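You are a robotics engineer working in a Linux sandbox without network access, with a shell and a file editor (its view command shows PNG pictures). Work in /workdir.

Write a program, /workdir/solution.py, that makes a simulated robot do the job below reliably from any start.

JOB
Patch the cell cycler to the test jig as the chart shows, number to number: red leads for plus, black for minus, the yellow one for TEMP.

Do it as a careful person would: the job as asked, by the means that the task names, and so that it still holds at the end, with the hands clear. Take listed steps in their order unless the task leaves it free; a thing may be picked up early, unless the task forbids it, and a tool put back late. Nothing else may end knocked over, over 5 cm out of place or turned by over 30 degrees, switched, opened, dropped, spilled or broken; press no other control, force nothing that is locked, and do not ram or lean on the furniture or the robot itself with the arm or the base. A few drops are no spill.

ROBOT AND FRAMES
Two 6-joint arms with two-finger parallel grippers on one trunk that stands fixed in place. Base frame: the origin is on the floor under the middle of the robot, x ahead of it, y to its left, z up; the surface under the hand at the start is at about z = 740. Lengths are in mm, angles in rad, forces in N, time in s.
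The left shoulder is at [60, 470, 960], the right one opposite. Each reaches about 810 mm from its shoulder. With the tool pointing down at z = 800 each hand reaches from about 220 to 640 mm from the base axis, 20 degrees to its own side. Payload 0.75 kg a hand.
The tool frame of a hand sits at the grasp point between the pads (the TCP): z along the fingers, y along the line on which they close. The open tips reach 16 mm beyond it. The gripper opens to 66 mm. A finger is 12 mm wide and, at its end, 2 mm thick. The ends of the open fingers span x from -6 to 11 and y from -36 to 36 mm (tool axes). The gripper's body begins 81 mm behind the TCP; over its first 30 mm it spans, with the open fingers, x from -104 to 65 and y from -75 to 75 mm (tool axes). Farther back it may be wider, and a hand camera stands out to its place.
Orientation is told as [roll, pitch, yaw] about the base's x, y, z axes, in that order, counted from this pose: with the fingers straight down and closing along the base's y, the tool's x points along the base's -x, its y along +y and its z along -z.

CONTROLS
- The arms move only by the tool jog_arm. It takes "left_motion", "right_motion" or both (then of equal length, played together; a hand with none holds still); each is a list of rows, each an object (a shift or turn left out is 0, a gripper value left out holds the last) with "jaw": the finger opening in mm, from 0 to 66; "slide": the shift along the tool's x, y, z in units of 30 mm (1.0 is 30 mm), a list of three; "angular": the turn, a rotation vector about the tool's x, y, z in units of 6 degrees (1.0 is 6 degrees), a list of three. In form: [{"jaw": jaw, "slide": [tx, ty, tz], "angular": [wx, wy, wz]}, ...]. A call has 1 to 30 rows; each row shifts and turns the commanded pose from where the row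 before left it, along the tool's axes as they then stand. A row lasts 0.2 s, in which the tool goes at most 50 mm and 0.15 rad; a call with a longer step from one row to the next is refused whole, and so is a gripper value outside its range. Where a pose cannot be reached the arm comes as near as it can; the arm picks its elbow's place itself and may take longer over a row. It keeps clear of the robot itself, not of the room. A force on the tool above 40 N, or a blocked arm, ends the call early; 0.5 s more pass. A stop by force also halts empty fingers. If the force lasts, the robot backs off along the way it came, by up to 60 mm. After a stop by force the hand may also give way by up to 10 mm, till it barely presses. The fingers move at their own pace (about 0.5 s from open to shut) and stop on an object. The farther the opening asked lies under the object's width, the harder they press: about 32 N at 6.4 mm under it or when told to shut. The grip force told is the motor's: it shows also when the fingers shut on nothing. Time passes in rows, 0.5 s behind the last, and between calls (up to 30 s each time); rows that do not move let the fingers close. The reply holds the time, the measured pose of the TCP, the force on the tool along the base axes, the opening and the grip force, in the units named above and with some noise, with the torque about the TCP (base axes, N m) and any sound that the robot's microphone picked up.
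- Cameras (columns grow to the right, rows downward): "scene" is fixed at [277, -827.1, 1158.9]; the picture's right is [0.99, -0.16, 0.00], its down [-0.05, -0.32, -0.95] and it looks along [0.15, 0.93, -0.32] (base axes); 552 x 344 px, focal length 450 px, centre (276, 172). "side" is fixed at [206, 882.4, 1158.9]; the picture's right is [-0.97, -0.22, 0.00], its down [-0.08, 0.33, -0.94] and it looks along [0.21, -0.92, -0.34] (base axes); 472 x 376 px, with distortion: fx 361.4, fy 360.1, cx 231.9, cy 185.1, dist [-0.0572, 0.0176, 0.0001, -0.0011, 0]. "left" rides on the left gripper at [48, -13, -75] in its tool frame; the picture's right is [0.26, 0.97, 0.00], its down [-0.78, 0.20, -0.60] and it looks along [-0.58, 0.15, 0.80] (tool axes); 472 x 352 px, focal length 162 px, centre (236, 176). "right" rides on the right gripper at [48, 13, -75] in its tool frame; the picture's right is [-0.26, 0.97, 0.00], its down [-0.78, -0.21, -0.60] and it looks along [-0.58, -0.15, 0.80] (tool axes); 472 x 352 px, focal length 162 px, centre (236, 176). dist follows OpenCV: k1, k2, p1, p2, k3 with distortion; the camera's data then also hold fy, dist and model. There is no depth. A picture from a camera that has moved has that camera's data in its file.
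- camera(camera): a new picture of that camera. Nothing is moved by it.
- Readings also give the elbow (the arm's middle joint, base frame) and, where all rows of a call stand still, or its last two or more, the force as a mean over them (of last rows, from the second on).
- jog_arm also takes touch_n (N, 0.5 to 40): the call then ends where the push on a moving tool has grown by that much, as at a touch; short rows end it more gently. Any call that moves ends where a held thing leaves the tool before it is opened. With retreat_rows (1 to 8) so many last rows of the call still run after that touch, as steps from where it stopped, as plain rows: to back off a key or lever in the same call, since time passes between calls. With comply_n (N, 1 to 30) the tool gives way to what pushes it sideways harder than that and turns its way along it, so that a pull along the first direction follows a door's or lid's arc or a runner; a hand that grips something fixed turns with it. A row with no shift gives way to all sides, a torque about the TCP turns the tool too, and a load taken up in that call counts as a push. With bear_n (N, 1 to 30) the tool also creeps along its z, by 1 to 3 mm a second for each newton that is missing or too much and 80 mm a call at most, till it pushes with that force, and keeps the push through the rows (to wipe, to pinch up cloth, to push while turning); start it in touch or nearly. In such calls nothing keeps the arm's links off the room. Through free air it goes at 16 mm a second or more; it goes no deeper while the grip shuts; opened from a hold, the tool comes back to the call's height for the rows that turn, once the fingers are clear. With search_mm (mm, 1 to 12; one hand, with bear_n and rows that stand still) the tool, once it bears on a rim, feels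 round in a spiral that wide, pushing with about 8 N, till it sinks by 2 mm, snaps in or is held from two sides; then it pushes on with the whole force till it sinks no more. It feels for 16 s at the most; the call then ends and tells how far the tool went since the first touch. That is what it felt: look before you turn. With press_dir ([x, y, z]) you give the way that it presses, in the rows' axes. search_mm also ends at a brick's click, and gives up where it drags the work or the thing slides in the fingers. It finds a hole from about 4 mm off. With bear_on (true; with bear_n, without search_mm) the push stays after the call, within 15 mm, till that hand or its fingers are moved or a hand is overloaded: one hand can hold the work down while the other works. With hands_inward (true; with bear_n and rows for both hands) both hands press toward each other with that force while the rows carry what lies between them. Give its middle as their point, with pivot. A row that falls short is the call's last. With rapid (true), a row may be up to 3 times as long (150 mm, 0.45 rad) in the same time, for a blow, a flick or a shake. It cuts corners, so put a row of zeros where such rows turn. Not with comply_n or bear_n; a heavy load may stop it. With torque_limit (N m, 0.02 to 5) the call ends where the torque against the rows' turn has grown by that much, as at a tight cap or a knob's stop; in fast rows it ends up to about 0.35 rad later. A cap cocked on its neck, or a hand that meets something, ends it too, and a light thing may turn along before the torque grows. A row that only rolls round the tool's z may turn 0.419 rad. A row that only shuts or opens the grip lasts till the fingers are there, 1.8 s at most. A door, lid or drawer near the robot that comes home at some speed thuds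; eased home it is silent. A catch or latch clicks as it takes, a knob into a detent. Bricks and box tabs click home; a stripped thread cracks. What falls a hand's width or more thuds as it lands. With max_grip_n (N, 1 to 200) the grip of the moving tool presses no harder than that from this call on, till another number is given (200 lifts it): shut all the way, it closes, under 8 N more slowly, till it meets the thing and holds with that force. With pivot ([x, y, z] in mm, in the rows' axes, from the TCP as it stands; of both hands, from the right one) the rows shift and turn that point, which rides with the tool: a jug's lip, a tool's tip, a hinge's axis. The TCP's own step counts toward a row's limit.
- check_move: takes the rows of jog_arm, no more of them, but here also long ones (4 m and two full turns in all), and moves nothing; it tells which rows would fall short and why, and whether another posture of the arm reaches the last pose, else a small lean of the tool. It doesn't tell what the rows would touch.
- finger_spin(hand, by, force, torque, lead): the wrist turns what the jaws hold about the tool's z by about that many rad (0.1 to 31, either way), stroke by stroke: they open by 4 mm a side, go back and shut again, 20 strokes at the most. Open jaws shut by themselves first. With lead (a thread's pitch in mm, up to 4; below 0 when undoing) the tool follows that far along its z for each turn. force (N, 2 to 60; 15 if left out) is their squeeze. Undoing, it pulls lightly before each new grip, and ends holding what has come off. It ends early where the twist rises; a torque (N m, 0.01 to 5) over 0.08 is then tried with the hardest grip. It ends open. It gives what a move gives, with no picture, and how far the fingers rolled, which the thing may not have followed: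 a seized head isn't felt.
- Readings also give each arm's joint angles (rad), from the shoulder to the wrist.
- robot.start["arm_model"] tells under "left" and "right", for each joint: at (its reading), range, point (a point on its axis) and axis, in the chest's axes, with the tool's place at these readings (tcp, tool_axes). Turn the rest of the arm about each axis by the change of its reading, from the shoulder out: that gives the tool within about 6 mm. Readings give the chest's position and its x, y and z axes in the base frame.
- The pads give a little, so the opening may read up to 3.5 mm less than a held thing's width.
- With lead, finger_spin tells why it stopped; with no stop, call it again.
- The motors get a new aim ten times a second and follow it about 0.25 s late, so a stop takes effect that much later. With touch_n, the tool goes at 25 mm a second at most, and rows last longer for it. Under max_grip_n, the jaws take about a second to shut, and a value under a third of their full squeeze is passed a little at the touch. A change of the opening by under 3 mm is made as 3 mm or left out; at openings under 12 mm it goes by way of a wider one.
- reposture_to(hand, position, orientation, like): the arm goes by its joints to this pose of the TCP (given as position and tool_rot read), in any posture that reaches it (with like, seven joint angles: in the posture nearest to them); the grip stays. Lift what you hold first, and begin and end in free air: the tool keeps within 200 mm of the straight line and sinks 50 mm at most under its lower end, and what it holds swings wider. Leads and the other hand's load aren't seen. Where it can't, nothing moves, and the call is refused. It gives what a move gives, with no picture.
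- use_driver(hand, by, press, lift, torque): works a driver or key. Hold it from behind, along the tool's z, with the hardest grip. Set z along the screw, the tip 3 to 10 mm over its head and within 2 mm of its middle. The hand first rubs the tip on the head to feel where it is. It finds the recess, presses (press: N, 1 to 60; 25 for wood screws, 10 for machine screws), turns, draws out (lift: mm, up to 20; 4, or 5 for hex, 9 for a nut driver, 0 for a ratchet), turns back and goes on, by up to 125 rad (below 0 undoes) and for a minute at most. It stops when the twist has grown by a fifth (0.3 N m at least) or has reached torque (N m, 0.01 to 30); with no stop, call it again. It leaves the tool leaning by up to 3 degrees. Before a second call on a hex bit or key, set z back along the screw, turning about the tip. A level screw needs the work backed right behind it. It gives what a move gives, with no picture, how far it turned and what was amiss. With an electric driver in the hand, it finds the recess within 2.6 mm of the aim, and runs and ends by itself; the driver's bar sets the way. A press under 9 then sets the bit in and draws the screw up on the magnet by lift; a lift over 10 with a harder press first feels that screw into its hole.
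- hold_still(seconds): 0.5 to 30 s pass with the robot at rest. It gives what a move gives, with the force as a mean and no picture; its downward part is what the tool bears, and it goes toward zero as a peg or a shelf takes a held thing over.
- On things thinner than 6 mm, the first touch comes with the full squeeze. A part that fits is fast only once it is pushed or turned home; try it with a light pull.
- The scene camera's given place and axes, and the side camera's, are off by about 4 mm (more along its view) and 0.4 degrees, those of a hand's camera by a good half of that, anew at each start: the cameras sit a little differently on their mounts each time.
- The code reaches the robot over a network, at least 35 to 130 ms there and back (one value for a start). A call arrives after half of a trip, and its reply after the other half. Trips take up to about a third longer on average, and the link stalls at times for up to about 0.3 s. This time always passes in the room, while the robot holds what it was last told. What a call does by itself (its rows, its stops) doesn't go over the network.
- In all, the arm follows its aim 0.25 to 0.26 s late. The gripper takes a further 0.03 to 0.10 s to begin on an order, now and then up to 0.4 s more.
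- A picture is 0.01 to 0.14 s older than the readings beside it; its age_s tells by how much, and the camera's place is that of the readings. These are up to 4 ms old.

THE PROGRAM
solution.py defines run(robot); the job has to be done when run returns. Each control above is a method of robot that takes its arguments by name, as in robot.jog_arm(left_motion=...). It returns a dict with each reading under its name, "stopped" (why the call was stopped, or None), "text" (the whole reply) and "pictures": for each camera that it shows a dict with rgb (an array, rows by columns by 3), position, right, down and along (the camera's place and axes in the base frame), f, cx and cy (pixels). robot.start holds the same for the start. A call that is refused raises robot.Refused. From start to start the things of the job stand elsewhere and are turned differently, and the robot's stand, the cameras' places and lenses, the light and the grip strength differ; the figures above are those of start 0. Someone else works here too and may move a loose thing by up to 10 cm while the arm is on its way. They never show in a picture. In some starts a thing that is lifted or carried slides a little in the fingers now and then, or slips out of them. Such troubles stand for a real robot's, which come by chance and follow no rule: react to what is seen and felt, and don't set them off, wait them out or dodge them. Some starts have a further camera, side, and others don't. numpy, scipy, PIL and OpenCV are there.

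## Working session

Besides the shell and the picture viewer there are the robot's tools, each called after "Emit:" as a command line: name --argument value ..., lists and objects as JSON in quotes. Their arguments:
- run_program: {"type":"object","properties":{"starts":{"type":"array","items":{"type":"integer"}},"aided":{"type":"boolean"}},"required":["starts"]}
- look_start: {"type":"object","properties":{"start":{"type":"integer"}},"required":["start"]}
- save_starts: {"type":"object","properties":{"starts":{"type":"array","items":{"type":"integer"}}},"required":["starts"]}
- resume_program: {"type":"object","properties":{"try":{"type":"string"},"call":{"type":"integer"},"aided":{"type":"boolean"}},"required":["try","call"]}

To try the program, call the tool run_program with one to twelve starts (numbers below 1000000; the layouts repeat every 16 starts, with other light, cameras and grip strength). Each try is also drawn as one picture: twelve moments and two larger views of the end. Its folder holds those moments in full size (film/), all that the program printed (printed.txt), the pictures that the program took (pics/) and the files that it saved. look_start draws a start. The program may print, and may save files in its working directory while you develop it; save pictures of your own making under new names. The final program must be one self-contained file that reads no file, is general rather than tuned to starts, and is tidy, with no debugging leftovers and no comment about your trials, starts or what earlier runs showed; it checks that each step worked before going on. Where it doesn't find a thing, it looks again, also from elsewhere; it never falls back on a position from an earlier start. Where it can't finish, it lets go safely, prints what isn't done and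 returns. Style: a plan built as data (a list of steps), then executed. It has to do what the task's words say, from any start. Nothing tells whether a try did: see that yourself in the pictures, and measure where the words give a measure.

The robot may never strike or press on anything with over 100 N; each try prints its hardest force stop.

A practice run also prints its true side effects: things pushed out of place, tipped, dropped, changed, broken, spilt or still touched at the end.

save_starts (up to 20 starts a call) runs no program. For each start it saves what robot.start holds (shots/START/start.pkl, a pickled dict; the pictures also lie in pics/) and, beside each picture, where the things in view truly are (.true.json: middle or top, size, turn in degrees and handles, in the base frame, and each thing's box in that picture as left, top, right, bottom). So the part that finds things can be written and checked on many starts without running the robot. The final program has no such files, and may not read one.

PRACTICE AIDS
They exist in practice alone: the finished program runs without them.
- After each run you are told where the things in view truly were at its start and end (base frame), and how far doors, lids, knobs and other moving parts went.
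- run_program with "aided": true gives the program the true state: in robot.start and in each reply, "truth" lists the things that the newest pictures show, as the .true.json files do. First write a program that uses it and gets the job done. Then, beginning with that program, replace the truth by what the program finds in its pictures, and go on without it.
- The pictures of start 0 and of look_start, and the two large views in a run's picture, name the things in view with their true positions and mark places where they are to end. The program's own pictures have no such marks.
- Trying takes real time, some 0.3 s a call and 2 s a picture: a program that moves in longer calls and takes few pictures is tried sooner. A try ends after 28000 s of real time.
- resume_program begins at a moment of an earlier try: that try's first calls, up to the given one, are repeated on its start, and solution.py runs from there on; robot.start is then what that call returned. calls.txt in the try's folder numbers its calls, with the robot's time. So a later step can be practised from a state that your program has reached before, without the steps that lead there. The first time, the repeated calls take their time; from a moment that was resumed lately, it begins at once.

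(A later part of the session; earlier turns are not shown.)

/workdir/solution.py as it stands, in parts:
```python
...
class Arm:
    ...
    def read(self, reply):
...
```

```bash
cd /workdir && sed -n 1020,1410p solution.py
```

```text
    # ---- taking a lead by one plug

    def take_lead(self, name):
        if self.holders:
            return
        for look, (hand, x, y) in enumerate(LOOKOUTS):
            arm = self.arms[HANDS.index(hand)]
            arm.travel([x, y, 880], picking(0))
            arm.jaw(66)
            plugs = arm.look().lying_plugs(COLOUR[name], TABLE, self.world.on_table)
            ways = [(self.merit(arm, plug, plugs) - cost, plug, askew, tilt) for plug in plugs
                    for askew, tilt, cost in PICKS if self.can_pick(arm, plug, askew, tilt)
                    and (look > 1 or tilt and self.inner(arm, plug, plugs) and not self.misses(plug))]
            if ways:
                return self.pick(arm, *max(ways, key=lambda way: way[0])[1:])
            arm.travel(*self.parked(arm))
        raise Mishap(f'no {COLOUR[name]} lead is in sight and reach')

    def can_pick(self, arm, plug, askew, tilt):
        under_hand = plug.centre + [[-60, 0, 0], [-130, 50, 0], [-130, -50, 0]] @ turn(plug.yaw * Z).T
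        return (plug.centre[1] * arm.inward < 70 and np.cos(plug.yaw + askew) > -.1
                and (not tilt or plug.centre[0] > 280 and self.world.beside_boxes(under_hand).all())
                and all(arm.reaches(plug.at(GRIP) + z * Z, picking(plug.yaw + askew, tilt)) for z in (5, 130)))

    def inner(self, arm, plug, plugs):
        """Taken by its inner end, a lead later arches away from the sockets instead of sagging onto them.
        The ends are told by where their cables head, as these may cross."""
        outward = -arm.inward * np.cross(Z, plug.axis)
        return any((other.at(-100) - plug.centre) @ outward > 0 for other in plugs for gap in (-33, 33)
                   if norm(other.centre - plug.centre - gap * outward) < 20)

    def misses(self, plug):
        return sum(norm(plug.centre - place) < 12 for place in self.tried)

    def merit(self, arm, plug, plugs):
        return plug.score + .5 * self.inner(arm, plug, plugs) - .7 * self.misses(plug) - abs(plug.centre[1] - 40) / 1000

    def pick(self, arm, plug, askew, tilt):
        def above(height):
            return plug.at(GRIP) + (11 - 2.8 * tilt + height) * Z, picking(plug.yaw + askew, tilt)

        self.tried.append(plug.centre)
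        if norm(self.world.joints(arm.hand, *above(55)) - arm.q) > 2:
            arm.travel(*above(200))
        for height, radius in ((55, 25), (15, 8)):
            arm.move(*above(height), jaw=23)
            view = arm.look()
            found = view.lying_plugs(plug.colour, TABLE, lambda p: norm(p - plug.centre) < radius)
            found = [other for other in found if other.axis @ plug.axis > .9]
            if not found:
                raise Mishap('the plug is not where it was seen')
            plug = min(found, key=lambda p: norm(p.centre - plug.centre))
        if view.crowded(plug) and self.misses(plug) < 2:
            raise Mishap('another lead lies against the plug')
        for height in (3, .5, -2, -4.5, -7):
            arm.move(*above(height))
            if arm.force[2] > 6:
                break
        arm.press(-2)
        self.grip(arm, plug)
        arm.plug.centre += (8.3 - arm.plug.centre @ HELD_DEPTH) * HELD_DEPTH
        arm.faults = 0 if tilt else FAULTS
        p = arm.pose[0]
        arm.move(p + 120 * Z)
        arm.travel([380, .5 * p[1] - 60 * arm.inward, 1150], picking(.5 * arm.inward, .8))

    def grip(self, arm, plug):
        held = plug.seen_from(*arm.pose)
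        arm.jaw(0)
        if not 8.5 < arm.opening < 13:
            arm.jaw(25)
            raise Mishap('the fingers missed the plug')
        held.centre[1], held.axis = 0, unit(held.axis * [1, 0, 1])
        arm.plug, arm.faults = held, 0

    def in_fingers(self, arm, view, slides):
        """The held plug as a picture shows it, when it may have slid by about one of these lengths."""
        held = arm.plug
        view.p, view.R = self.world.camera_in_tool(arm.hand)
        return max((view.measure(Plug(held.colour, held.at(slide), held.axis), (1.3, .1)) for slide in slides),
                   key=lambda plug: view.fit(plug) - .015 * norm(plug.centre - held.centre))

    def check_grip(self, arm, view):
        """Measure how the plug sits in the fingers; a small tilt is mostly noise."""
        plug = self.in_fingers(arm, view, (-6, -4, -2.5, -1, .5, 2, 4, 6))
        tilt = plug.axis @ HELD_DEPTH
        axis = unit(plug.axis - tilt / (1 + (tilt / .08) ** 2) * HELD_DEPTH)
        arm.plug = Plug(plug.colour, plug.at(GRIP) - GRIP * axis, axis, view.score(plug))
        if arm.opening < 8.5 or arm.plug.score < .45 or abs(tilt) > .3 or not 5 < plug.centre @ HELD_AXIS < 18:
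            arm.faults += FAULTS
            raise Mishap('a plug has shifted in the fingers')

    # ---- taking its other plug as it hangs

    def take_other_end(self, name):
        if len(self.holders) == 2:
            return
        holder = self.holders[0]
        taker = holder.other
        holder.travel(*self.aloft(holder))
        plug = self.find_hanging(taker, COLOUR[name])
        R = self.facing(taker, plug)
        for back, reach in ((25, 8), (1, 5)):
            taker.move(plug.centre - R @ (HELD_CENTRE + back * HELD_DEPTH), R, jaw=44, step=15)
            view = taker.look()
            plug = view.measure(view.follow(plug, reach), (4, .03))
            if plug.score < SEEN:
                raise Mishap('the hanging plug is not where it was seen')
        taker.settle(plug.centre - R @ HELD_CENTRE, R)
        self.grip(taker, plug)
        taker.move(*self.below(taker))

    def find_hanging(self, arm, colour):
        """Look from several sides; after a failure from farther off, lest the gripper touch a bent cable."""
        views, best, back = [], Plug(colour, HANDOVER, -Z), 55 + 20 * min(arm.faults, 2)
        arm.faults += 1
        for yaw, dip in HANDOVER_VIEWS:
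            R = plugging(yaw * arm.inward) @ turn(dip * Y)
            arm.move(HANDOVER - R @ (HELD_CENTRE + back * HELD_DEPTH), R, jaw=66)
            views.append(arm.look())
            best = max([best] + [hanging_plug([view, views[-1]], colour, HANDOVER) for view in views[:-1]],
                       key=lambda plug: plug.score)
            if best.score > .88:
                break
        if best.score < SEEN:
            raise Mishap('the hanging plug is not in sight')
        return best

    def facing(self, arm, plug):
        """Tool axes to take a hanging plug, with the wrist well bent and the gripper off the cable.
        Some of a sideways lean may be left for the closing fingers to right."""
        ways = []
        for yaw, left in product(np.arange(-.4, 1, .1), (0, .35, .7, 1)):
            ahead, side, _ = turn(yaw * arm.inward * Z).T
            axis = unit(plug.axis - left * (plug.axis @ side) * side)
            R = turn(unit(np.cross(-Z, axis)) * np.arccos(-axis[2])) @ plugging(yaw * arm.inward)
            roll, bend, spin = self.world.joints(arm.hand, plug.centre, R)[3:]
            excess = np.maximum(0, [.5 - bend, abs(roll + .8) - 1, spin - 2.3, -axis @ ahead - .12]).sum()
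            ways.append((abs(yaw - .4) + 2 * norm(axis - plug.axis) + 4 * excess, R))
        return min(ways, key=lambda way: way[0])[1]

    def regrip(self, name):
        """Let a plug that sits badly hang from the other hand, and take it anew."""
        for arm in self.arms:
            if arm.faults >= FAULTS:
                move({each: self.abreast(each) for each in self.arms})
                move({arm: self.below(arm), arm.other: self.aloft(arm.other)})
                self.withdraw(arm, 66)
                self.take_other_end(name)

    # ---- plugging in

    def carry(self, name):
        """Bring both plugs over their sockets. One hand lifts the cable over the plugs that are already in;
        the other comes in low, so that it brushes their cables aside instead of pressing them down."""
        def bring(*offsets):
            move({arm: self.over(arm, name, offset) for arm, offset in zip(self.arms, offsets)})

        bring([-110, 0, 70], [-130, 0, 95])
        if min(self.shown(arm.look(), box) for arm, box in self.box.items()) < 7:
            self.sight_boxes()
        if COLOUR[name] == 'black':
            bring([-15, 0, 60], [-45, 0, 30])
        else:
            bring([-45, 0, 25], [-15, 0, 85])
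        bring([-12, 0, 14], [-12, 0, 14])
        for arm in self.arms:
            arm.gauge()

    def plug_in(self, name):
        for _ in range(3):
            loose = [arm for arm, box in self.box.items() if (box, name) not in self.seated]
            for arm in loose:
                self.enter(arm, name)
            if all([self.seat(arm, name) for arm in loose[::-1]]):
                return
        for arm in loose:
            arm.faults += (self.box[arm], name) not in self.seated
        raise Mishap('a plug does not go home')

    def enter(self, arm, name):
        arm.snapped = False
        for span in (3, 4.5, 6):
            view = arm.look()
            if self.shown(view, self.box[arm]) < 2:
                raise Mishap(f'the {self.box[arm]} is not where it was seen')
            self.check_grip(arm, view)
            if self.sweep(arm, name, span):
                return
            self.draw_back(arm, name)
        arm.faults += 1
        raise Mishap(f'the pin did not find the hole in the {self.box[arm]}')

    def draw_back(self, arm, name):
        self.pull_out(arm, name)
        arm.move(arm.pose[0] + (10 - self.offset(arm, name)[2]) * Z, step=10)
        arm.move(*self.over(arm, name, [-12, 0, 9]), step=10)
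        self.world.jostle(self.box[arm])

    def depth(self, arm, name, pushed=False):
        """How deep the pin is in its socket, from a new picture; a push may slide the plug in the fingers."""
        self.world.jostle(self.box[arm])
        view, held = arm.look(), arm.plug
        if pushed:
            slides = np.arange(HOME, 5, -1.5) + self.offset(arm, name)[2]
            plug = self.in_fingers(arm, view, np.unique(np.minimum(slides, 1)))
            held.centre = held.at(min((plug.centre - held.centre) @ held.axis, 1))
        return -self.offset(arm, name)[2]

    def sweep(self, arm, name, span):
        """Wipe the pin to and fro, a little farther ahead each time, and sink it where it catches.
        Strokes to a side on which they fall short are made longer."""
        ahead = unit(self.over(arm, name, 0)[1] @ HELD_DEPTH * [1, 1, 0])
        inward = arm.inward * np.cross(Z, ahead)
        arm.move(*self.over(arm, name, 2 * Z - span * ahead), step=10)
        far, levels, catches, stuck, length = -span, [0.], 0, 0, {1: 3.5, -1: 3.5}
        for stroke in range(26):
            before, side = self.offset(arm, name), (-1) ** stroke
            arm.wipe(far * ahead - before + min(before[2], 0) * Z, side * (length[side] + min(stuck, 3)))
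            at, level = self.offset(arm, name), np.median(levels)
            slid = abs((at - before) @ inward) > 1.5
            stuck = 0 if slid else stuck + 1
            if slid:
                levels.append(at[2])
            if slid or not stroke:
                stopped = at
            caught = at[2] < level - (1.1 if slid else .6) or stuck == 4
            if caught and abs(at @ inward) < 3:
                far = (stopped + at) @ ahead / 2 - .7
                arm.bear(*self.over(arm, name, far * ahead + (at[2] - 2) * Z), 5 + catches)
                if self.depth(arm, name) + min(level, .7) > 2.7:
                    return True
                catches, stuck = catches + 1, 0
                far -= 1.5
            elif at[2] > level - .5:
                length[side] = np.clip(length[side] + .6 * (2.5 - side * at @ inward), 3.5, 7)
            if at[2] < .8 or stroke > 2:
                far += .5 if max(side * before @ inward, -side * at @ inward) > 1 else 1
            if far > span + 1 or catches == 3:
                break
        return False

    def lean(self, arm, name):
        """How far beyond its socket a plug is held."""
        return self.offset(arm, name, GRIP) @ arm.outward

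    def steer(self, arm, name, force, lean):
        """Push or pull a plug whose pin is in its socket, and tilt it toward this lean."""
        arm.press(force, np.clip(1 + 8 * (lean - self.lean(arm, name)), -17, 20))

    def push(self, arm, name, lean, forces):
        """Set the plug's lean under a light load; then push harder and harder, till it snaps."""
        p, R = self.over(arm, name, self.offset(arm, name)[2] * Z + lean * arm.outward)
        arm.bear(p + (PIN_TIP - GRIP) * (R @ arm.plug.axis) * [1, 1, 0], R, 9)
        for force in forces:
            if not arm.snapped:
                self.steer(arm, name, force, lean)

    def seat(self, arm, name):
        """Push the plug home, leaning it another way each time in case it binds.
        It is home when it is heard to snap, or is seen at full depth after two pushes."""
        deep = 0
        for lean, forces in PUSHES:
            if arm.snapped or deep == 2 or self.offset(arm, name)[2] > -2:
                break
            self.grip_higher(arm)
            self.push(arm, name, self.lean(arm, name) if deep else lean, forces)
            if not arm.snapped:
                deep = deep + 1 if abs(self.depth(arm, name, pushed=True) - HOME) < 1.5 else 0
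        arm.press(2)
        if arm.snapped or deep == 2:
            self.seated.add((self.box[arm], name))
            return True
        self.draw_back(arm, name)
        return False

    def grip_higher(self, arm):
        """If the fingers have slid far down a plug, leave it standing in its socket and take it as before."""
        slide = (HELD_CENTRE - arm.plug.centre) @ HELD_AXIS
        if slide > 4:
            arm.press(2)
            p, R = arm.pose
            plug = Plug(arm.plug.colour, arm.on_plug(0), R @ arm.plug.axis)
            arm.jaw(16)
            arm.settle(p + slide * Z, R)
            self.grip(arm, plug)

    def pull_out(self, arm, name):
        """If the pin is in its socket, draw it straight out."""
        at = self.offset(arm, name)
        if norm(at[:2]) > 20 or at[2] > -2:
            return
        for lean, forces in [(0, (12,))] + PUSHES:
            for force in forces:
                self.steer(arm, name, -force, lean)
                if self.offset(arm, name)[2] > 0:
                    return self.seated.discard((self.box[arm], name))
        raise Mishap('the plug does not come out')

    def let_go(self, _):
        for arm in self.arms:
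            arm.plug, arm.trim = None, 0.
        jog({arm: [arm.aim] for arm in self.arms}, 26)
        for arm in self.arms:
            if arm.opening < 18:
                arm.jaw(30)
        move({arm: (arm.pose[0] - 50 * arm.pose[1][:, 2], arm.pose[1]) for arm in self.arms})
        move({arm: self.parked(arm) for arm in self.arms})

    # ---- after a mishap

    def recover(self, name):
        """Bring the hands back into free air with the plugs that they still hold."""
        for arm in self.arms:
            arm.trim = 0.
            arm.relax()
            if not arm.plug:
                self.withdraw(arm, max(26, min(arm.opening, 66)))
        for arm in self.holders:
            self.pull_out(arm, name)
        if self.holders:
            move({arm: (np.maximum(arm.pose[0], [0, -999, 920]), arm.pose[1]) for arm in self.holders})

    def withdraw(self, arm, opening):
        arm.jaw(opening)
        p, R = arm.pose
        arm.move(p - 70 * R[:, 2])
        arm.travel(*self.parked(arm))

    def put_down(self, _):
        """Lay a lead that could not be plugged in back on the table."""
        for arm in self.holders:
            arm.travel(*self.abreast(arm))
        if self.holders:
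            move({arm: (np.array([370, 40 - 100 * arm.inward, TABLE + 48]), arm.pose[1]) for arm in self.holders})
            self.let_go(None)

    # ---- the last look

    def inspect(self, _):
        """See that a plug of the right colour still stands in every socket."""
        for arm, box in self.box.items():
            unseen = {(box, name) for name in SOCKETS} & self.seated
            for back, aside in ((100, -50), (100, 30), (130, -10), (85, -90), (85, 70)):
                if unseen:
                    arm.move(*self.overlooking(arm, [-back, aside, 110]), jaw=66)
                    view = arm.look()
                    unseen = {key for key in unseen if not view.stands(COLOUR[key[1]], self.world.socket(*key))}
            self.seated -= unseen
            arm.move(*self.parked(arm))


# ---------------------------------------------------------------- the plan

ORDER = ('1+', '2+', '3+', '4+', 'TEMP', '4-', '3-', '2-', '1-')     # far row first
LEAD_STEPS = (Job.take_lead, Job.take_other_end, Job.regrip, Job.carry, Job.plug_in, Job.let_go)
PLAN = ([(Job.survey, 'survey')] + [(step, name) for name in ORDER for step in LEAD_STEPS]
        + [(Job.inspect, 'inspection')])
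TRIES = 7


def remedy(job, name, mishaps):
    """The steps that take the place of a part of the plan in which something went wrong."""
    if mishaps > TRIES + 2:
        return []
    if all((box, name) in job.seated for box in BOXES):
        return [(Job.recover, name)]
    if mishaps >= TRIES:
        return [(Job.recover, name), (Job.put_down, name)]
    return [(Job.recover, name)] + [step for step in PLAN if step[1] == name]


def run(robot):
    job, steps, mishaps = Job(robot), list(PLAN), Counter()
    while steps:
        step, name = steps.pop(0)
        try:
            step(job, name)
        except (Mishap, robot.Refused, np.linalg.LinAlgError) as mishap:
            print(f'{name}: {mishap}')
            mishaps[name] += 1
            stuck = mishaps[name] > TRIES + 2 or mishaps['survey'] >= TRIES
            steps = remedy(job, name, mishaps[name]) + [s for s in steps if s[1] != name and not stuck]
    if job.holders:
        with suppress(Mishap, robot.Refused):
            job.let_go(None)
    missing = [f'{name} of the {box}' for box, name in ALL_SOCKETS if (box, name) not in job.seated]
    print('Not done: no plug in ' + ', '.join(missing) if missing else 'All nine leads are plugged in.')
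```

```bash
cd /workdir && python - <<'E'
import ast,re,collections
src=open('solution.py').read()
t=ast.parse(src)
names=collections.Counter(re.findall(r'[A-Za-z_]\w*',src))
for n in ast.walk(t):
    if isinstance(n,(ast.FunctionDef,ast.ClassDef)) and names[n.name]<2: print('unused',n.name)
    if isinstance(n,ast.Name) and isinstance(n.ctx,ast.Store) and names[n.id]<2: print('unused var',n.id)
print('open(' in src, 'truth' in src, 'imwrite' in src)
E
cp solution.py old/solution_046_clean.py; md5sum solution.py
```

```text
unused run
False False False
07d85c56afbdab1c2f1aabef4771aa23  solution.py
```

Emit:
run_program --starts '[8000,8001,8002,8003,8004,8005,8006,8007,8008,8009,8010,8011]'

```text
start 8000: the program ran to its end; ended at 976 s after 576 calls; force stops 0; side effects: none; picture: runs/046_start8000/film.png
truly, at the start (base frame, mm): red lead middle [297.0, 329.0, 742.0]; red plug middle [412.0, 335.0, 746.0], turned 85.0 degrees; red plug middle [409.0, 302.0, 746.0], turned 85.0 degrees; black lead middle [304.0, 254.0, 742.0]; black plug middle [418.0, 265.0, 746.0], turned 88.0 degrees; black plug middle [417.0, 232.0, 746.0], turned 88.0 degrees; red lead middle [312.0, 187.0, 742.0]; red plug middle [425.0, 200.0, 746.0], turned 88.0 degrees; red plug middle [425.0, 167.0, 746.0], turned 88.0 degrees; black lead middle [284.0, 102.0, 742.0]; black plug middle [397.0, 129.0, 746.0], turned 97.0 degrees; black plug middle [397.0, 96.0, 746.0], turned 90.0 degrees; yellow lead middle [296.0, 57.0, 743.0]; yellow plug middle [407.0, 63.0, 746.0], turned 82.0 degrees; yellow plug middle [411.0, 29.0, 746.0], turned 84.0 degrees; red lead middle [312.0, -16.0, 742.0]
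truly, at the end (base frame, mm): red lead middle [605.0, 52.0, 854.0]; red plug middle [582.0, -85.0, 794.0], turned -53.0 degrees; red plug middle [552.0, 185.0, 819.0], turned -89.0 degrees; black lead middle [560.0, 50.0, 858.0]; black plug middle [540.0, -87.0, 794.0], turned -52.0 degrees; black plug middle [510.0, 185.0, 819.0], turned -93.0 degrees; red lead middle [606.0, 99.0, 849.0]; red plug middle [581.0, -39.0, 794.0], turned -48.0 degrees; red plug middle [552.0, 231.0, 819.0], turned -86.0 degrees; black lead middle [562.0, 5.0, 856.0]; black plug middle [542.0, -133.0, 794.0], turned -50.0 degrees; black plug middle [510.0, 139.0, 819.0], turned -96.0 degrees; yellow lead middle [581.0, -40.0, 857.0]; yellow plug middle [564.0, -178.0, 794.0], turned -41.0 degrees; yellow plug middle [530.0, 93.0, 819.0], turned -114.0 degrees; red lead middle [605.0, 146.0, 844.0]
All nine leads are plugged in.

start 8001: the program ran to its end; ended at 1048 s after 699 calls; force stops 0; side effects: none; picture: runs/046_start8001/film.png
truly, at the start (base frame, mm): red lead middle [312.0, 314.0, 742.0]; red plug middle [425.0, 330.0, 746.0], turned 90.0 degrees; red plug middle [425.0, 298.0, 746.0], turned 90.0 degrees; black lead middle [321.0, 259.0, 742.0]; black plug middle [436.0, 264.0, 746.0], turned 84.0 degrees; black plug middle [432.0, 231.0, 746.0], turned 84.0 degrees; red lead middle [273.0, 190.0, 742.0]; red plug middle [387.0, 198.0, 746.0], turned 86.0 degrees; red plug middle [385.0, 165.0, 746.0], turned 86.0 degrees; black lead middle [320.0, 120.0, 742.0]; black plug middle [434.0, 130.0, 746.0], turned 86.0 degrees; black plug middle [432.0, 97.0, 746.0], turned 86.0 degrees; yellow lead middle [291.0, 42.0, 742.0]; yellow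 plug middle [404.0, 61.0, 746.0], turned 91.0 degrees; yellow plug middle [405.0, 28.0, 746.0], turned 91.0 degrees; red lead middle [299.0, -20.0, 742.0]
truly, at the end (base frame, mm): red lead middle [593.0, 46.0, 852.0]; red plug middle [562.0, -93.0, 794.0], turned -52.0 degrees; red plug middle [552.0, 185.0, 819.0], turned -89.0 degrees; black lead middle [550.0, 47.0, 853.0]; black plug middle [520.0, -90.0, 794.0], turned -30.0 degrees; black plug middle [510.0, 185.0, 819.0], turned -110.0 degrees; red lead middle [596.0, 94.0, 848.0]; red plug middle [565.0, -47.0, 794.0], turned -46.0 degrees; red plug middle [552.0, 231.0, 819.0], turned -87.0 degrees; black lead middle [550.0, 0.0, 854.0]; black plug middle [518.0, -136.0, 794.0], turned -68.0 degrees; black plug middle [510.0, 139.0, 819.0], turned -94.0 degrees; yellow lead middle [568.0, -47.0, 856.0]; yellow plug middle [535.0, -183.0, 794.0], turned -37.0 degrees; yellow plug middle [530.0, 93.0, 819.0], turned -116.0 degrees; red lead middle [597.0, 141.0, 843.0]
All nine leads are plugged in.

start 8002: the program ran to its end; ended at 971 s after 616 calls; force stops 0; side effects: none; picture: runs/046_start8002/film.png
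truly, at the start (base frame, mm): red lead middle [318.0, 293.0, 742.0]; red plug middle [427.0, 329.0, 746.0], turned 100.0 degrees; red plug middle [433.0, 296.0, 746.0], turned 100.0 degrees; black lead middle [321.0, 242.0, 742.0]; black plug middle [434.0, 260.0, 746.0], turned 91.0 degrees; black plug middle [435.0, 227.0, 746.0], turned 91.0 degrees; red lead middle [297.0, 183.0, 742.0]; red plug middle [411.0, 197.0, 746.0], turned 89.0 degrees; red plug middle [410.0, 164.0, 746.0], turned 89.0 degrees; black lead middle [307.0, 108.0, 742.0]; black plug middle [419.0, 131.0, 746.0], turned 93.0 degrees; black plug middle [421.0, 98.0, 746.0], turned 93.0 degrees; yellow lead middle [290.0, 37.0, 742.0]; yellow plug middle [401.0, 65.0, 746.0], turned 96.0 degrees; yellow plug middle [404.0, 32.0, 746.0], turned 96.0 degrees; red lead middle [312.0, -16.0, 742.0]
truly, at the end (base frame, mm): red lead middle [589.0, 46.0, 852.0]; red plug middle [550.0, -90.0, 794.0], turned -50.0 degrees; red plug middle [552.0, 185.0, 819.0], turned -91.0 degrees; black lead middle [544.0, 44.0, 854.0]; black plug middle [508.0, -93.0, 794.0], turned -51.0 degrees; black plug middle [510.0, 185.0, 819.0], turned -93.0 degrees; red lead middle [588.0, 93.0, 846.0]; red plug middle [547.0, -44.0, 794.0], turned -43.0 degrees; red plug middle [552.0, 231.0, 819.0], turned -87.0 degrees; black lead middle [546.0, -1.0, 855.0]; black plug middle [512.0, -139.0, 794.0], turned -47.0 degrees; black plug middle [510.0, 139.0, 819.0], turned -100.0 degrees; yellow lead middle [569.0, -47.0, 858.0]; yellow plug middle [535.0, -183.0, 794.0], turned -51.0 degrees; yellow plug middle [530.0, 93.0, 819.0], turned -99.0 degrees; red lead middle [585.0, 140.0, 841.0]
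All nine leads are plugged in.

start 8003: the program ran to its end; ended at 1059 s after 624 calls; force stops 0; side effects: none; picture: runs/046_start8003/film.png
truly, at the start (base frame, mm): red lead middle [284.0, 322.0, 742.0]; red plug middle [398.0, 332.0, 746.0], turned 87.0 degrees; red plug middle [397.0, 299.0, 746.0], turned 87.0 degrees; black lead middle [282.0, 248.0, 742.0]; black plug middle [395.0, 269.0, 746.0], turned 92.0 degrees; black plug middle [396.0, 236.0, 746.0], turned 92.0 degrees; red lead middle [314.0, 188.0, 742.0]; red plug middle [428.0, 206.0, 746.0], turned 91.0 degrees; red plug middle [428.0, 174.0, 746.0], turned 91.0 degrees; black lead middle [308.0, 89.0, 744.0]; black plug middle [416.0, 135.0, 746.0], turned 106.0 degrees; black plug middle [418.0, 103.0, 746.0], turned 100.0 degrees; yellow lead middle [270.0, 39.0, 743.0]; yellow plug middle [379.0, 63.0, 746.0], turned 97.0 degrees; yellow plug middle [387.0, 31.0, 746.0], turned 90.0 degrees; red lead middle [268.0, -27.0, 742.0]
truly, at the end (base frame, mm): red lead middle [606.0, 56.0, 853.0]; red plug middle [578.0, -76.0, 794.0], turned -51.0 degrees; red plug middle [552.0, 185.0, 819.0], turned -90.0 degrees; black lead middle [562.0, 55.0, 859.0]; black plug middle [536.0, -75.0, 794.0], turned -50.0 degrees; black plug middle [510.0, 185.0, 819.0], turned -92.0 degrees; red lead middle [608.0, 104.0, 849.0]; red plug middle [579.0, -30.0, 794.0], turned -46.0 degrees; red plug middle [552.0, 231.0, 819.0], turned -85.0 degrees; black lead middle [562.0, 10.0, 854.0]; black plug middle [535.0, -121.0, 794.0], turned -40.0 degrees; black plug middle [510.0, 139.0, 819.0], turned -107.0 degrees; yellow lead middle [581.0, -37.0, 858.0]; yellow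 plug middle [553.0, -167.0, 794.0], turned -43.0 degrees; yellow plug middle [530.0, 93.0, 819.0], turned -101.0 degrees; red lead middle [609.0, 151.0, 843.0]
All nine leads are plugged in.

start 8004: the program ran to its end; ended at 1019 s after 622 calls; force stops 0; side effects: none; picture: runs/046_start8004/film.png
truly, at the start (base frame, mm): red lead middle [324.0, 311.0, 742.0]; red plug middle [437.0, 331.0, 746.0], turned 92.0 degrees; red plug middle [438.0, 298.0, 746.0], turned 92.0 degrees; black lead middle [312.0, 248.0, 742.0]; black plug middle [425.0, 264.0, 746.0], turned 90.0 degrees; black plug middle [425.0, 232.0, 746.0], turned 90.0 degrees; red lead middle [277.0, 181.0, 742.0]; red plug middle [390.0, 202.0, 746.0], turned 92.0 degrees; red plug middle [391.0, 169.0, 746.0], turned 92.0 degrees; black lead middle [277.0, 121.0, 742.0]; black plug middle [390.0, 139.0, 746.0], turned 91.0 degrees; black plug middle [390.0, 106.0, 746.0], turned 91.0 degrees; yellow lead middle [313.0, 58.0, 742.0]; yellow plug middle [426.0, 75.0, 746.0], turned 90.0 degrees; yellow plug middle [426.0, 43.0, 746.0], turned 90.0 degrees; red lead middle [312.0, -16.0, 742.0]
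truly, at the end (base frame, mm): red lead middle [586.0, 47.0, 852.0]; red plug middle [542.0, -86.0, 794.0], turned -53.0 degrees; red plug middle [552.0, 185.0, 819.0], turned -90.0 degrees; black lead middle [542.0, 46.0, 854.0]; black plug middle [500.0, -87.0, 794.0], turned -47.0 degrees; black plug middle [510.0, 185.0, 819.0], turned -93.0 degrees; red lead middle [586.0, 94.0, 845.0]; red plug middle [541.0, -40.0, 794.0], turned -33.0 degrees; red plug middle [552.0, 231.0, 819.0], turned -101.0 degrees; black lead middle [543.0, 0.0, 855.0]; black plug middle [502.0, -133.0, 794.0], turned -48.0 degrees; black plug middle [510.0, 139.0, 819.0], turned -96.0 degrees; yellow lead middle [564.0, -46.0, 858.0]; yellow plug middle [523.0, -179.0, 794.0], turned -52.0 degrees; yellow plug middle [530.0, 93.0, 819.0], turned -97.0 degrees; red lead middle [586.0, 141.0, 840.0]
All nine leads are plugged in.

start 8005: the program ran to its end; ended at 966 s after 594 calls; force stops 0; side effects: none; picture: runs/046_start8005/film.png
truly, at the start (base frame, mm): red lead middle [303.0, 323.0, 742.0]; red plug middle [417.0, 330.0, 746.0], turned 85.0 degrees; red plug middle [414.0, 297.0, 746.0], turned 85.0 degrees; black lead middle [312.0, 248.0, 742.0]; black plug middle [425.0, 264.0, 746.0], turned 90.0 degrees; black plug middle [425.0, 232.0, 746.0], turned 90.0 degrees; red lead middle [315.0, 179.0, 742.0]; red plug middle [428.0, 196.0, 746.0], turned 91.0 degrees; red plug middle [428.0, 164.0, 746.0], turned 91.0 degrees; black lead middle [314.0, 111.0, 742.0]; black plug middle [426.0, 132.0, 746.0], turned 92.0 degrees; black plug middle [428.0, 99.0, 746.0], turned 92.0 degrees; yellow lead middle [312.0, 50.0, 742.0]; yellow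 plug middle [425.0, 66.0, 746.0], turned 90.0 degrees; yellow plug middle [425.0, 34.0, 746.0], turned 90.0 degrees; red lead middle [311.0, -9.0, 742.0]
truly, at the end (base frame, mm): red lead middle [611.0, 58.0, 856.0]; red plug middle [589.0, -74.0, 794.0], turned -51.0 degrees; red plug middle [552.0, 185.0, 819.0], turned -92.0 degrees; black lead middle [568.0, 57.0, 859.0]; black plug middle [547.0, -73.0, 794.0], turned -48.0 degrees; black plug middle [510.0, 185.0, 819.0], turned -93.0 degrees; red lead middle [613.0, 106.0, 852.0]; red plug middle [590.0, -28.0, 794.0], turned -52.0 degrees; red plug middle [552.0, 231.0, 819.0], turned -83.0 degrees; black lead middle [568.0, 11.0, 856.0]; black plug middle [546.0, -119.0, 794.0], turned -51.0 degrees; black plug middle [510.0, 139.0, 819.0], turned -99.0 degrees; yellow lead middle [585.0, -34.0, 857.0]; yellow plug middle [565.0, -166.0, 794.0], turned -51.0 degrees; yellow plug middle [530.0, 93.0, 819.0], turned -100.0 degrees; red lead middle [614.0, 153.0, 847.0]
All nine leads are plugged in.

start 8006: the program ran to its end; ended at 1021 s after 674 calls; force stops 0; side effects: none; picture: runs/046_start8006/film.png
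truly, at the start (base frame, mm): red lead middle [276.0, 321.0, 742.0]; red plug middle [390.0, 334.0, 746.0], turned 88.0 degrees; red plug middle [389.0, 301.0, 746.0], turned 88.0 degrees; black lead middle [292.0, 260.0, 742.0]; black plug middle [407.0, 263.0, 746.0], turned 83.0 degrees; black plug middle [403.0, 230.0, 746.0], turned 83.0 degrees; red lead middle [310.0, 176.0, 742.0]; red plug middle [423.0, 195.0, 746.0], turned 91.0 degrees; red plug middle [424.0, 162.0, 746.0], turned 91.0 degrees; black lead middle [324.0, 120.0, 742.0]; black plug middle [438.0, 132.0, 746.0], turned 87.0 degrees; black plug middle [436.0, 99.0, 746.0], turned 87.0 degrees; yellow lead middle [325.0, 50.0, 742.0]; yellow plug middle [438.0, 66.0, 746.0], turned 90.0 degrees; yellow plug middle [438.0, 33.0, 746.0], turned 90.0 degrees; red lead middle [297.0, -24.0, 742.0]
truly, at the end (base frame, mm): red lead middle [602.0, 52.0, 851.0]; red plug middle [574.0, -83.0, 794.0], turned -45.0 degrees; red plug middle [552.0, 185.0, 819.0], turned -105.0 degrees; black lead middle [559.0, 53.0, 861.0]; black plug middle [533.0, -77.0, 794.0], turned -46.0 degrees; black plug middle [510.0, 185.0, 819.0], turned -96.0 degrees; red lead middle [607.0, 100.0, 848.0]; red plug middle [581.0, -37.0, 794.0], turned -52.0 degrees; red plug middle [552.0, 231.0, 819.0], turned -85.0 degrees; black lead middle [558.0, 8.0, 854.0]; black plug middle [526.0, -122.0, 794.0], turned -39.0 degrees; black plug middle [510.0, 139.0, 819.0], turned -113.0 degrees; yellow lead middle [573.0, -39.0, 855.0]; yellow plug middle [539.0, -171.0, 794.0], turned -49.0 degrees; yellow plug middle [530.0, 93.0, 819.0], turned -101.0 degrees; red lead middle [609.0, 148.0, 843.0]
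All nine leads are plugged in.

start 8007: the program ran to its end; ended at 1142 s after 743 calls; force stops 0; side effects: none; picture: runs/046_start8007/film.png
truly, at the start (base frame, mm): red lead middle [291.0, 320.0, 742.0]; red plug middle [406.0, 328.0, 746.0], turned 85.0 degrees; red plug middle [403.0, 295.0, 746.0], turned 85.0 degrees; black lead middle [312.0, 248.0, 742.0]; black plug middle [425.0, 264.0, 746.0], turned 90.0 degrees; black plug middle [425.0, 232.0, 746.0], turned 90.0 degrees; red lead middle [307.0, 183.0, 742.0]; red plug middle [420.0, 200.0, 746.0], turned 90.0 degrees; red plug middle [420.0, 167.0, 746.0], turned 90.0 degrees; black lead middle [308.0, 114.0, 743.0]; black plug middle [418.0, 136.0, 746.0], turned 89.0 degrees; black plug middle [424.0, 102.0, 746.0], turned 93.0 degrees; yellow lead middle [261.0, 95.0, 743.0]; yellow plug middle [370.0, 59.0, 746.0], turned 68.0 degrees; yellow plug middle [356.0, 31.0, 746.0], turned 64.0 degrees; red lead middle [350.0, -20.0, 742.0]
truly, at the end (base frame, mm): red lead middle [611.0, 100.0, 851.0]; red plug middle [597.0, -41.0, 794.0], turned -50.0 degrees; red plug middle [552.0, 231.0, 819.0], turned -89.0 degrees; black lead middle [561.0, 49.0, 871.0]; black plug middle [556.0, -87.0, 794.0], turned -48.0 degrees; black plug middle [510.0, 185.0, 819.0], turned -95.0 degrees; red lead middle [612.0, 146.0, 848.0]; red plug middle [596.0, 5.0, 794.0], turned -44.0 degrees; red plug middle [552.0, 277.0, 819.0], turned -84.0 degrees; black lead middle [562.0, 4.0, 859.0]; black plug middle [510.0, 139.0, 819.0], turned 81.0 degrees; black plug middle [557.0, -133.0, 794.0], turned 119.0 degrees; yellow lead middle [583.0, -41.0, 861.0]; yellow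 plug middle [577.0, -179.0, 794.0], turned -42.0 degrees; yellow plug middle [530.0, 93.0, 819.0], turned -115.0 degrees; red lead middle [608.0, 54.0, 852.0]
2-: the pin did not find the hole in the cycler
2-: a plug has shifted in the fingers
All nine leads are plugged in.

start 8008: the program ran to its end; ended at 1014 s after 644 calls; force stops 0; side effects: none; picture: runs/046_start8008/film.png
truly, at the start (base frame, mm): red lead middle [301.0, 338.0, 742.0]; red plug middle [415.0, 330.0, 746.0], turned 78.0 degrees; red plug middle [409.0, 298.0, 746.0], turned 78.0 degrees; black lead middle [312.0, 248.0, 742.0]; black plug middle [425.0, 264.0, 746.0], turned 90.0 degrees; black plug middle [425.0, 232.0, 746.0], turned 90.0 degrees; red lead middle [276.0, 200.0, 742.0]; red plug middle [391.0, 199.0, 746.0], turned 81.0 degrees; red plug middle [386.0, 167.0, 746.0], turned 81.0 degrees; black lead middle [296.0, 105.0, 742.0]; black plug middle [408.0, 130.0, 746.0], turned 94.0 degrees; black plug middle [411.0, 97.0, 746.0], turned 94.0 degrees; yellow lead middle [297.0, 54.0, 742.0]; yellow plug middle [411.0, 66.0, 746.0], turned 88.0 degrees; yellow plug middle [410.0, 34.0, 746.0], turned 88.0 degrees; red lead middle [272.0, -27.0, 742.0]
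truly, at the end (base frame, mm): red lead middle [608.0, 98.0, 852.0]; red plug middle [590.0, -44.0, 794.0], turned -47.0 degrees; red plug middle [552.0, 231.0, 819.0], turned -86.0 degrees; black lead middle [562.0, 49.0, 860.0]; black plug middle [547.0, -89.0, 794.0], turned -51.0 degrees; black plug middle [510.0, 185.0, 819.0], turned -92.0 degrees; red lead middle [608.0, 144.0, 849.0]; red plug middle [591.0, 2.0, 794.0], turned -43.0 degrees; red plug middle [552.0, 277.0, 819.0], turned -90.0 degrees; black lead middle [564.0, 4.0, 854.0]; black plug middle [547.0, -135.0, 794.0], turned -50.0 degrees; black plug middle [510.0, 139.0, 819.0], turned -95.0 degrees; yellow lead middle [580.0, -42.0, 856.0]; yellow plug middle [566.0, -181.0, 794.0], turned -53.0 degrees; yellow plug middle [530.0, 93.0, 819.0], turned -97.0 degrees; red lead middle [608.0, 52.0, 852.0]
1+: another lead lies against the plug
1-: the fingers missed the plug
All nine leads are plugged in.

start 8009: the program ran to its end; ended at 1012 s after 634 calls; force stops 0; side effects: none; picture: runs/046_start8009/film.png
truly, at the start (base frame, mm): red lead middle [319.0, 325.0, 742.0]; red plug middle [433.0, 336.0, 746.0], turned 87.0 degrees; red plug middle [432.0, 303.0, 746.0], turned 87.0 degrees; black lead middle [319.0, 238.0, 742.0]; black plug middle [431.0, 260.0, 746.0], turned 93.0 degrees; black plug middle [433.0, 227.0, 746.0], turned 93.0 degrees; red lead middle [281.0, 184.0, 742.0]; red plug middle [394.0, 198.0, 746.0], turned 88.0 degrees; red plug middle [393.0, 165.0, 746.0], turned 88.0 degrees; black lead middle [315.0, 121.0, 742.0]; black plug middle [429.0, 130.0, 746.0], turned 86.0 degrees; black plug middle [427.0, 97.0, 746.0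], turned 86.0 degrees; yellow lead middle [299.0, 43.0, 742.0]; yellow plug middle [413.0, 62.0, 746.0], turned 91.0 degrees; yellow plug middle [413.0, 29.0, 746.0], turned 91.0 degrees; red lead middle [306.0, -19.0, 742.0]
truly, at the end (base frame, mm): red lead middle [589.0, 48.0, 852.0]; red plug middle [547.0, -85.0, 794.0], turned -49.0 degrees; red plug middle [552.0, 185.0, 819.0], turned -94.0 degrees; black lead middle [543.0, 45.0, 860.0]; black plug middle [505.0, -87.0, 794.0], turned -61.0 degrees; black plug middle [510.0, 185.0, 819.0], turned -93.0 degrees; red lead middle [589.0, 95.0, 846.0]; red plug middle [545.0, -39.0, 794.0], turned -45.0 degrees; red plug middle [552.0, 231.0, 819.0], turned -87.0 degrees; black lead middle [543.0, -1.0, 858.0]; black plug middle [508.0, -133.0, 794.0], turned -49.0 degrees; black plug middle [510.0, 139.0, 819.0], turned -108.0 degrees; yellow lead middle [568.0, -45.0, 858.0]; yellow plug middle [530.0, -178.0, 794.0], turned -51.0 degrees; yellow plug middle [530.0, 93.0, 819.0], turned -101.0 degrees; red lead middle [587.0, 143.0, 839.0]
2-: a plug has shifted in the fingers
All nine leads are plugged in.

start 8010: the program ran to its end; ended at 1030 s after 645 calls; force stops 0; side effects: none; picture: runs/046_start8010/film.png
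truly, at the start (base frame, mm): red lead middle [323.0, 326.0, 742.0]; red plug middle [438.0, 331.0, 746.0], turned 84.0 degrees; red plug middle [434.0, 298.0, 746.0], turned 84.0 degrees; black lead middle [304.0, 255.0, 742.0]; black plug middle [418.0, 266.0, 746.0], turned 87.0 degrees; black plug middle [416.0, 233.0, 746.0], turned 87.0 degrees; red lead middle [298.0, 193.0, 742.0]; red plug middle [413.0, 196.0, 746.0], turned 83.0 degrees; red plug middle [409.0, 163.0, 746.0], turned 83.0 degrees; black lead middle [312.0, 116.0, 742.0]; black plug middle [425.0, 133.0, 746.0], turned 90.0 degrees; black plug middle [425.0, 100.0, 746.0], turned 90.0 degrees; yellow lead middle [303.0, 49.0, 742.0]; yellow plug middle [416.0, 67.0, 746.0], turned 91.0 degrees; yellow plug middle [417.0, 34.0, 746.0], turned 91.0 degrees; red lead middle [312.0, -16.0, 742.0]
truly, at the end (base frame, mm): red lead middle [591.0, 49.0, 852.0]; red plug middle [552.0, -85.0, 794.0], turned -45.0 degrees; red plug middle [552.0, 185.0, 819.0], turned -90.0 degrees; black lead middle [548.0, 48.0, 854.0]; black plug middle [510.0, -85.0, 794.0], turned -40.0 degrees; black plug middle [510.0, 185.0, 819.0], turned -109.0 degrees; red lead middle [592.0, 96.0, 848.0]; red plug middle [552.0, -39.0, 794.0], turned -46.0 degrees; red plug middle [552.0, 231.0, 819.0], turned -85.0 degrees; black lead middle [548.0, 2.0, 855.0]; black plug middle [510.0, -131.0, 794.0], turned -47.0 degrees; black plug middle [510.0, 139.0, 819.0], turned -95.0 degrees; yellow lead middle [568.0, -44.0, 858.0]; yellow plug middle [530.0, -177.0, 794.0], turned -51.0 degrees; yellow plug middle [530.0, 93.0, 819.0], turned -98.0 degrees; red lead middle [592.0, 144.0, 841.0]
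All nine leads are plugged in.

start 8011: the program ran to its end; ended at 1036 s after 635 calls; force stops 0; side effects: none; picture: runs/046_start8011/film.png
truly, at the start (base frame, mm): red lead middle [312.0, 314.0, 742.0]; red plug middle [425.0, 330.0, 746.0], turned 90.0 degrees; red plug middle [425.0, 298.0, 746.0], turned 90.0 degrees; black lead middle [312.0, 256.0, 742.0]; black plug middle [426.0, 267.0, 746.0], turned 87.0 degrees; black plug middle [424.0, 234.0, 746.0], turned 87.0 degrees; red lead middle [305.0, 182.0, 742.0]; red plug middle [419.0, 195.0, 746.0], turned 88.0 degrees; red plug middle [418.0, 162.0, 746.0], turned 88.0 degrees; black lead middle [312.0, 116.0, 742.0]; black plug middle [425.0, 132.0, 746.0], turned 90.0 degrees; black plug middle [425.0, 100.0, 746.0], turned 90.0 degrees; yellow lead middle [323.0, 47.0, 742.0]; yellow plug middle [436.0, 61.0, 746.0], turned 89.0 degrees; yellow plug middle [436.0, 28.0, 746.0], turned 89.0 degrees; red lead middle [312.0, -16.0, 742.0]
truly, at the end (base frame, mm): red lead middle [609.0, 56.0, 853.0]; red plug middle [587.0, -78.0, 794.0], turned -54.0 degrees; red plug middle [552.0, 185.0, 819.0], turned -91.0 degrees; black lead middle [564.0, 55.0, 861.0]; black plug middle [545.0, -76.0, 794.0], turned -49.0 degrees; black plug middle [510.0, 185.0, 819.0], turned -92.0 degrees; red lead middle [612.0, 104.0, 849.0]; red plug middle [590.0, -32.0, 794.0], turned -48.0 degrees; red plug middle [552.0, 231.0, 819.0], turned -85.0 degrees; black lead middle [566.0, 10.0, 855.0]; black plug middle [542.0, -122.0, 794.0], turned -46.0 degrees; black plug middle [510.0, 139.0, 819.0], turned -99.0 degrees; yellow lead middle [583.0, -36.0, 856.0]; yellow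 plug middle [559.0, -169.0, 794.0], turned -49.0 degrees; yellow plug middle [530.0, 93.0, 819.0], turned -98.0 degrees; red lead middle [612.0, 152.0, 841.0]
All nine leads are plugged in.
```

```bash
cd /workdir && cat fin2.py && python fin2.py 046 && ls v/e*.png && for d in runs/046_*; do echo "$d: $(cat $d/printed.txt | tr '\n' '|')"; done; ls runs/046_start8000; head -c 1500 runs/046_start8000/calls.txt
```

```text
import sys, glob, cv2, numpy as np
run = sys.argv[1]
dirs = sorted(glob.glob(f'runs/{run}_*'))
for part in range(0, len(dirs), 6):
    rows = []
    for d in dirs[part:part + 6]:
        row = []
        for f in sorted(glob.glob(d + '/pics/*.png'))[-4:]:
            im = cv2.imread(f)[::-1, ::-1][130:290, 70:390]
            row.append(cv2.resize(im, None, fx=1.6, fy=1.6, interpolation=cv2.INTER_CUBIC))
        row = np.ascontiguousarray(np.hstack(row))
        cv2.putText(row, d.split('start')[1], (4, 248), 0, .7, (0, 255, 255), 2)
        rows.append(row)
    cv2.imwrite(f'v/e{part // 6}.png', np.vstack(rows))
ims = []
for d in dirs:
    im = cv2.imread(sorted(glob.glob(d + '/film/*.png'))[-1])[140:360, 280:620]
    im = cv2.resize(im, None, fx=1.5, fy=1.5, interpolation=cv2.INTER_CUBIC)
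    cv2.putText(im, d.split('start')[1], (4, 320), 0, .7, (0, 255, 255), 2)
    ims.append(im)
ims += [ims[0] * 0] * (-len(ims) % 4)
cv2.imwrite('v/e2.png', np.vstack([np.hstack(ims[k:k + 4]) for k in range(0, len(ims), 4)]))
v/e0.png
v/e1.png
v/e2.png
runs/046_start8000: All nine leads are plugged in.|
runs/046_start8001: All nine leads are plugged in.|
runs/046_start8002: All nine leads are plugged in.|
runs/046_start8003: All nine leads are plugged in.|
runs/046_start8004: All nine leads are plugged in.|
runs/046_start8005: All nine leads are plugged in.|
runs/046_start8006: All nine leads are plugged in.|
runs/046_start8007: 2-: the pin did not find the hole in the cycler|2-: a plug has shifted in the fingers|All nine leads are plugged in.|
runs/046_start8008: 1+: another lead lies against the plug|1-: the fingers missed the plug|All nine leads are plugged in.|
runs/046_start8009: 2-: a plug has shifted in the fingers|All nine leads are plugged in.|
runs/046_start8010: All nine leads are plugged in.|
runs/046_start8011: All nine leads are plugged in.|
calls.txt
film
film.png
pics
printed.txt
solution.py
1 0.8 s reposture_to
2 3.1 s jog_arm
3 4.0 s reposture_to
4 7.8 s jog_arm
5 14.5 s jog_arm
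6 17.3 s jog_arm
7 17.4 s camera
8 20.2 s jog_arm
9 20.3 s camera
10 23.3 s jog_arm
11 23.4 s camera
12 30.2 s jog_arm
13 34.1 s jog_arm
14 40.7 s jog_arm
15 43.6 s jog_arm
16 43.7 s camera
17 46.3 s jog_arm
18 46.4 s camera
19 49.6 s jog_arm
20 49.8 s camera
21 56.5 s jog_arm
22 60.4 s jog_arm
23 67.0 s jog_arm
24 68.7 s jog_arm
25 69.5 s jog_arm
26 69.7 s camera
27 74.3 s jog_arm
28 74.4 s camera
29 76.1 s jog_arm
30 76.3 s camera
31 77.6 s jog_arm
32 78.8 s jog_arm
33 80.1 s jog_arm
34 81.3 s jog_arm
35 82.4 s jog_arm
36 83.8 s jog_arm
37 86.5 s jog_arm
38 90.0 s jog_arm
39 96.6 s jog_arm
40 99.1 s jog_arm
41 103.4 s jog_arm
42 103.5 s camera
43 106.2 s jog_arm
44 106.4 s camera
45 108.9 s jog_arm
46 109.0 s camera
47 110.8 s jog_arm
48 110.9 s camera
49 113.0 s jog_arm
50 114.6 s jog_arm
51 121.1 s jog_arm
52 121.2 s camera
53 121.4 s camera
54 123.9 s jog_arm
55 126.0 s jog_arm
56 126.1 s camera
57 128.0 s jog_arm
58 129.0 s jog_arm
59 130.1 s jog_arm
60 131.2 s jog_arm
61 132.5 s jog_arm
62 132.7 s camera
63 132.8 s camera
64 134.7 s jog_arm
65 135.8 s jog_arm
66 136.9 s jog_arm
67 138.1 s jog_arm
68 138.3 s camera
69 139.6 s jog_arm
70 140.7 s jog_arm
71 141.7 s jog_arm
72 142.8 s jog_arm
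73 144.2 s jog_arm
74 145.3 s jog_arm
75 146.3 s jog_arm
76 147.6 s jog_arm
77 149.2 s jog_arm
78 154.5 s jog_arm
79 161.3 s jog_arm
80 162.9 s jog_arm
81 164.0 s jog_arm
82 164.2 s camera
83 16
```

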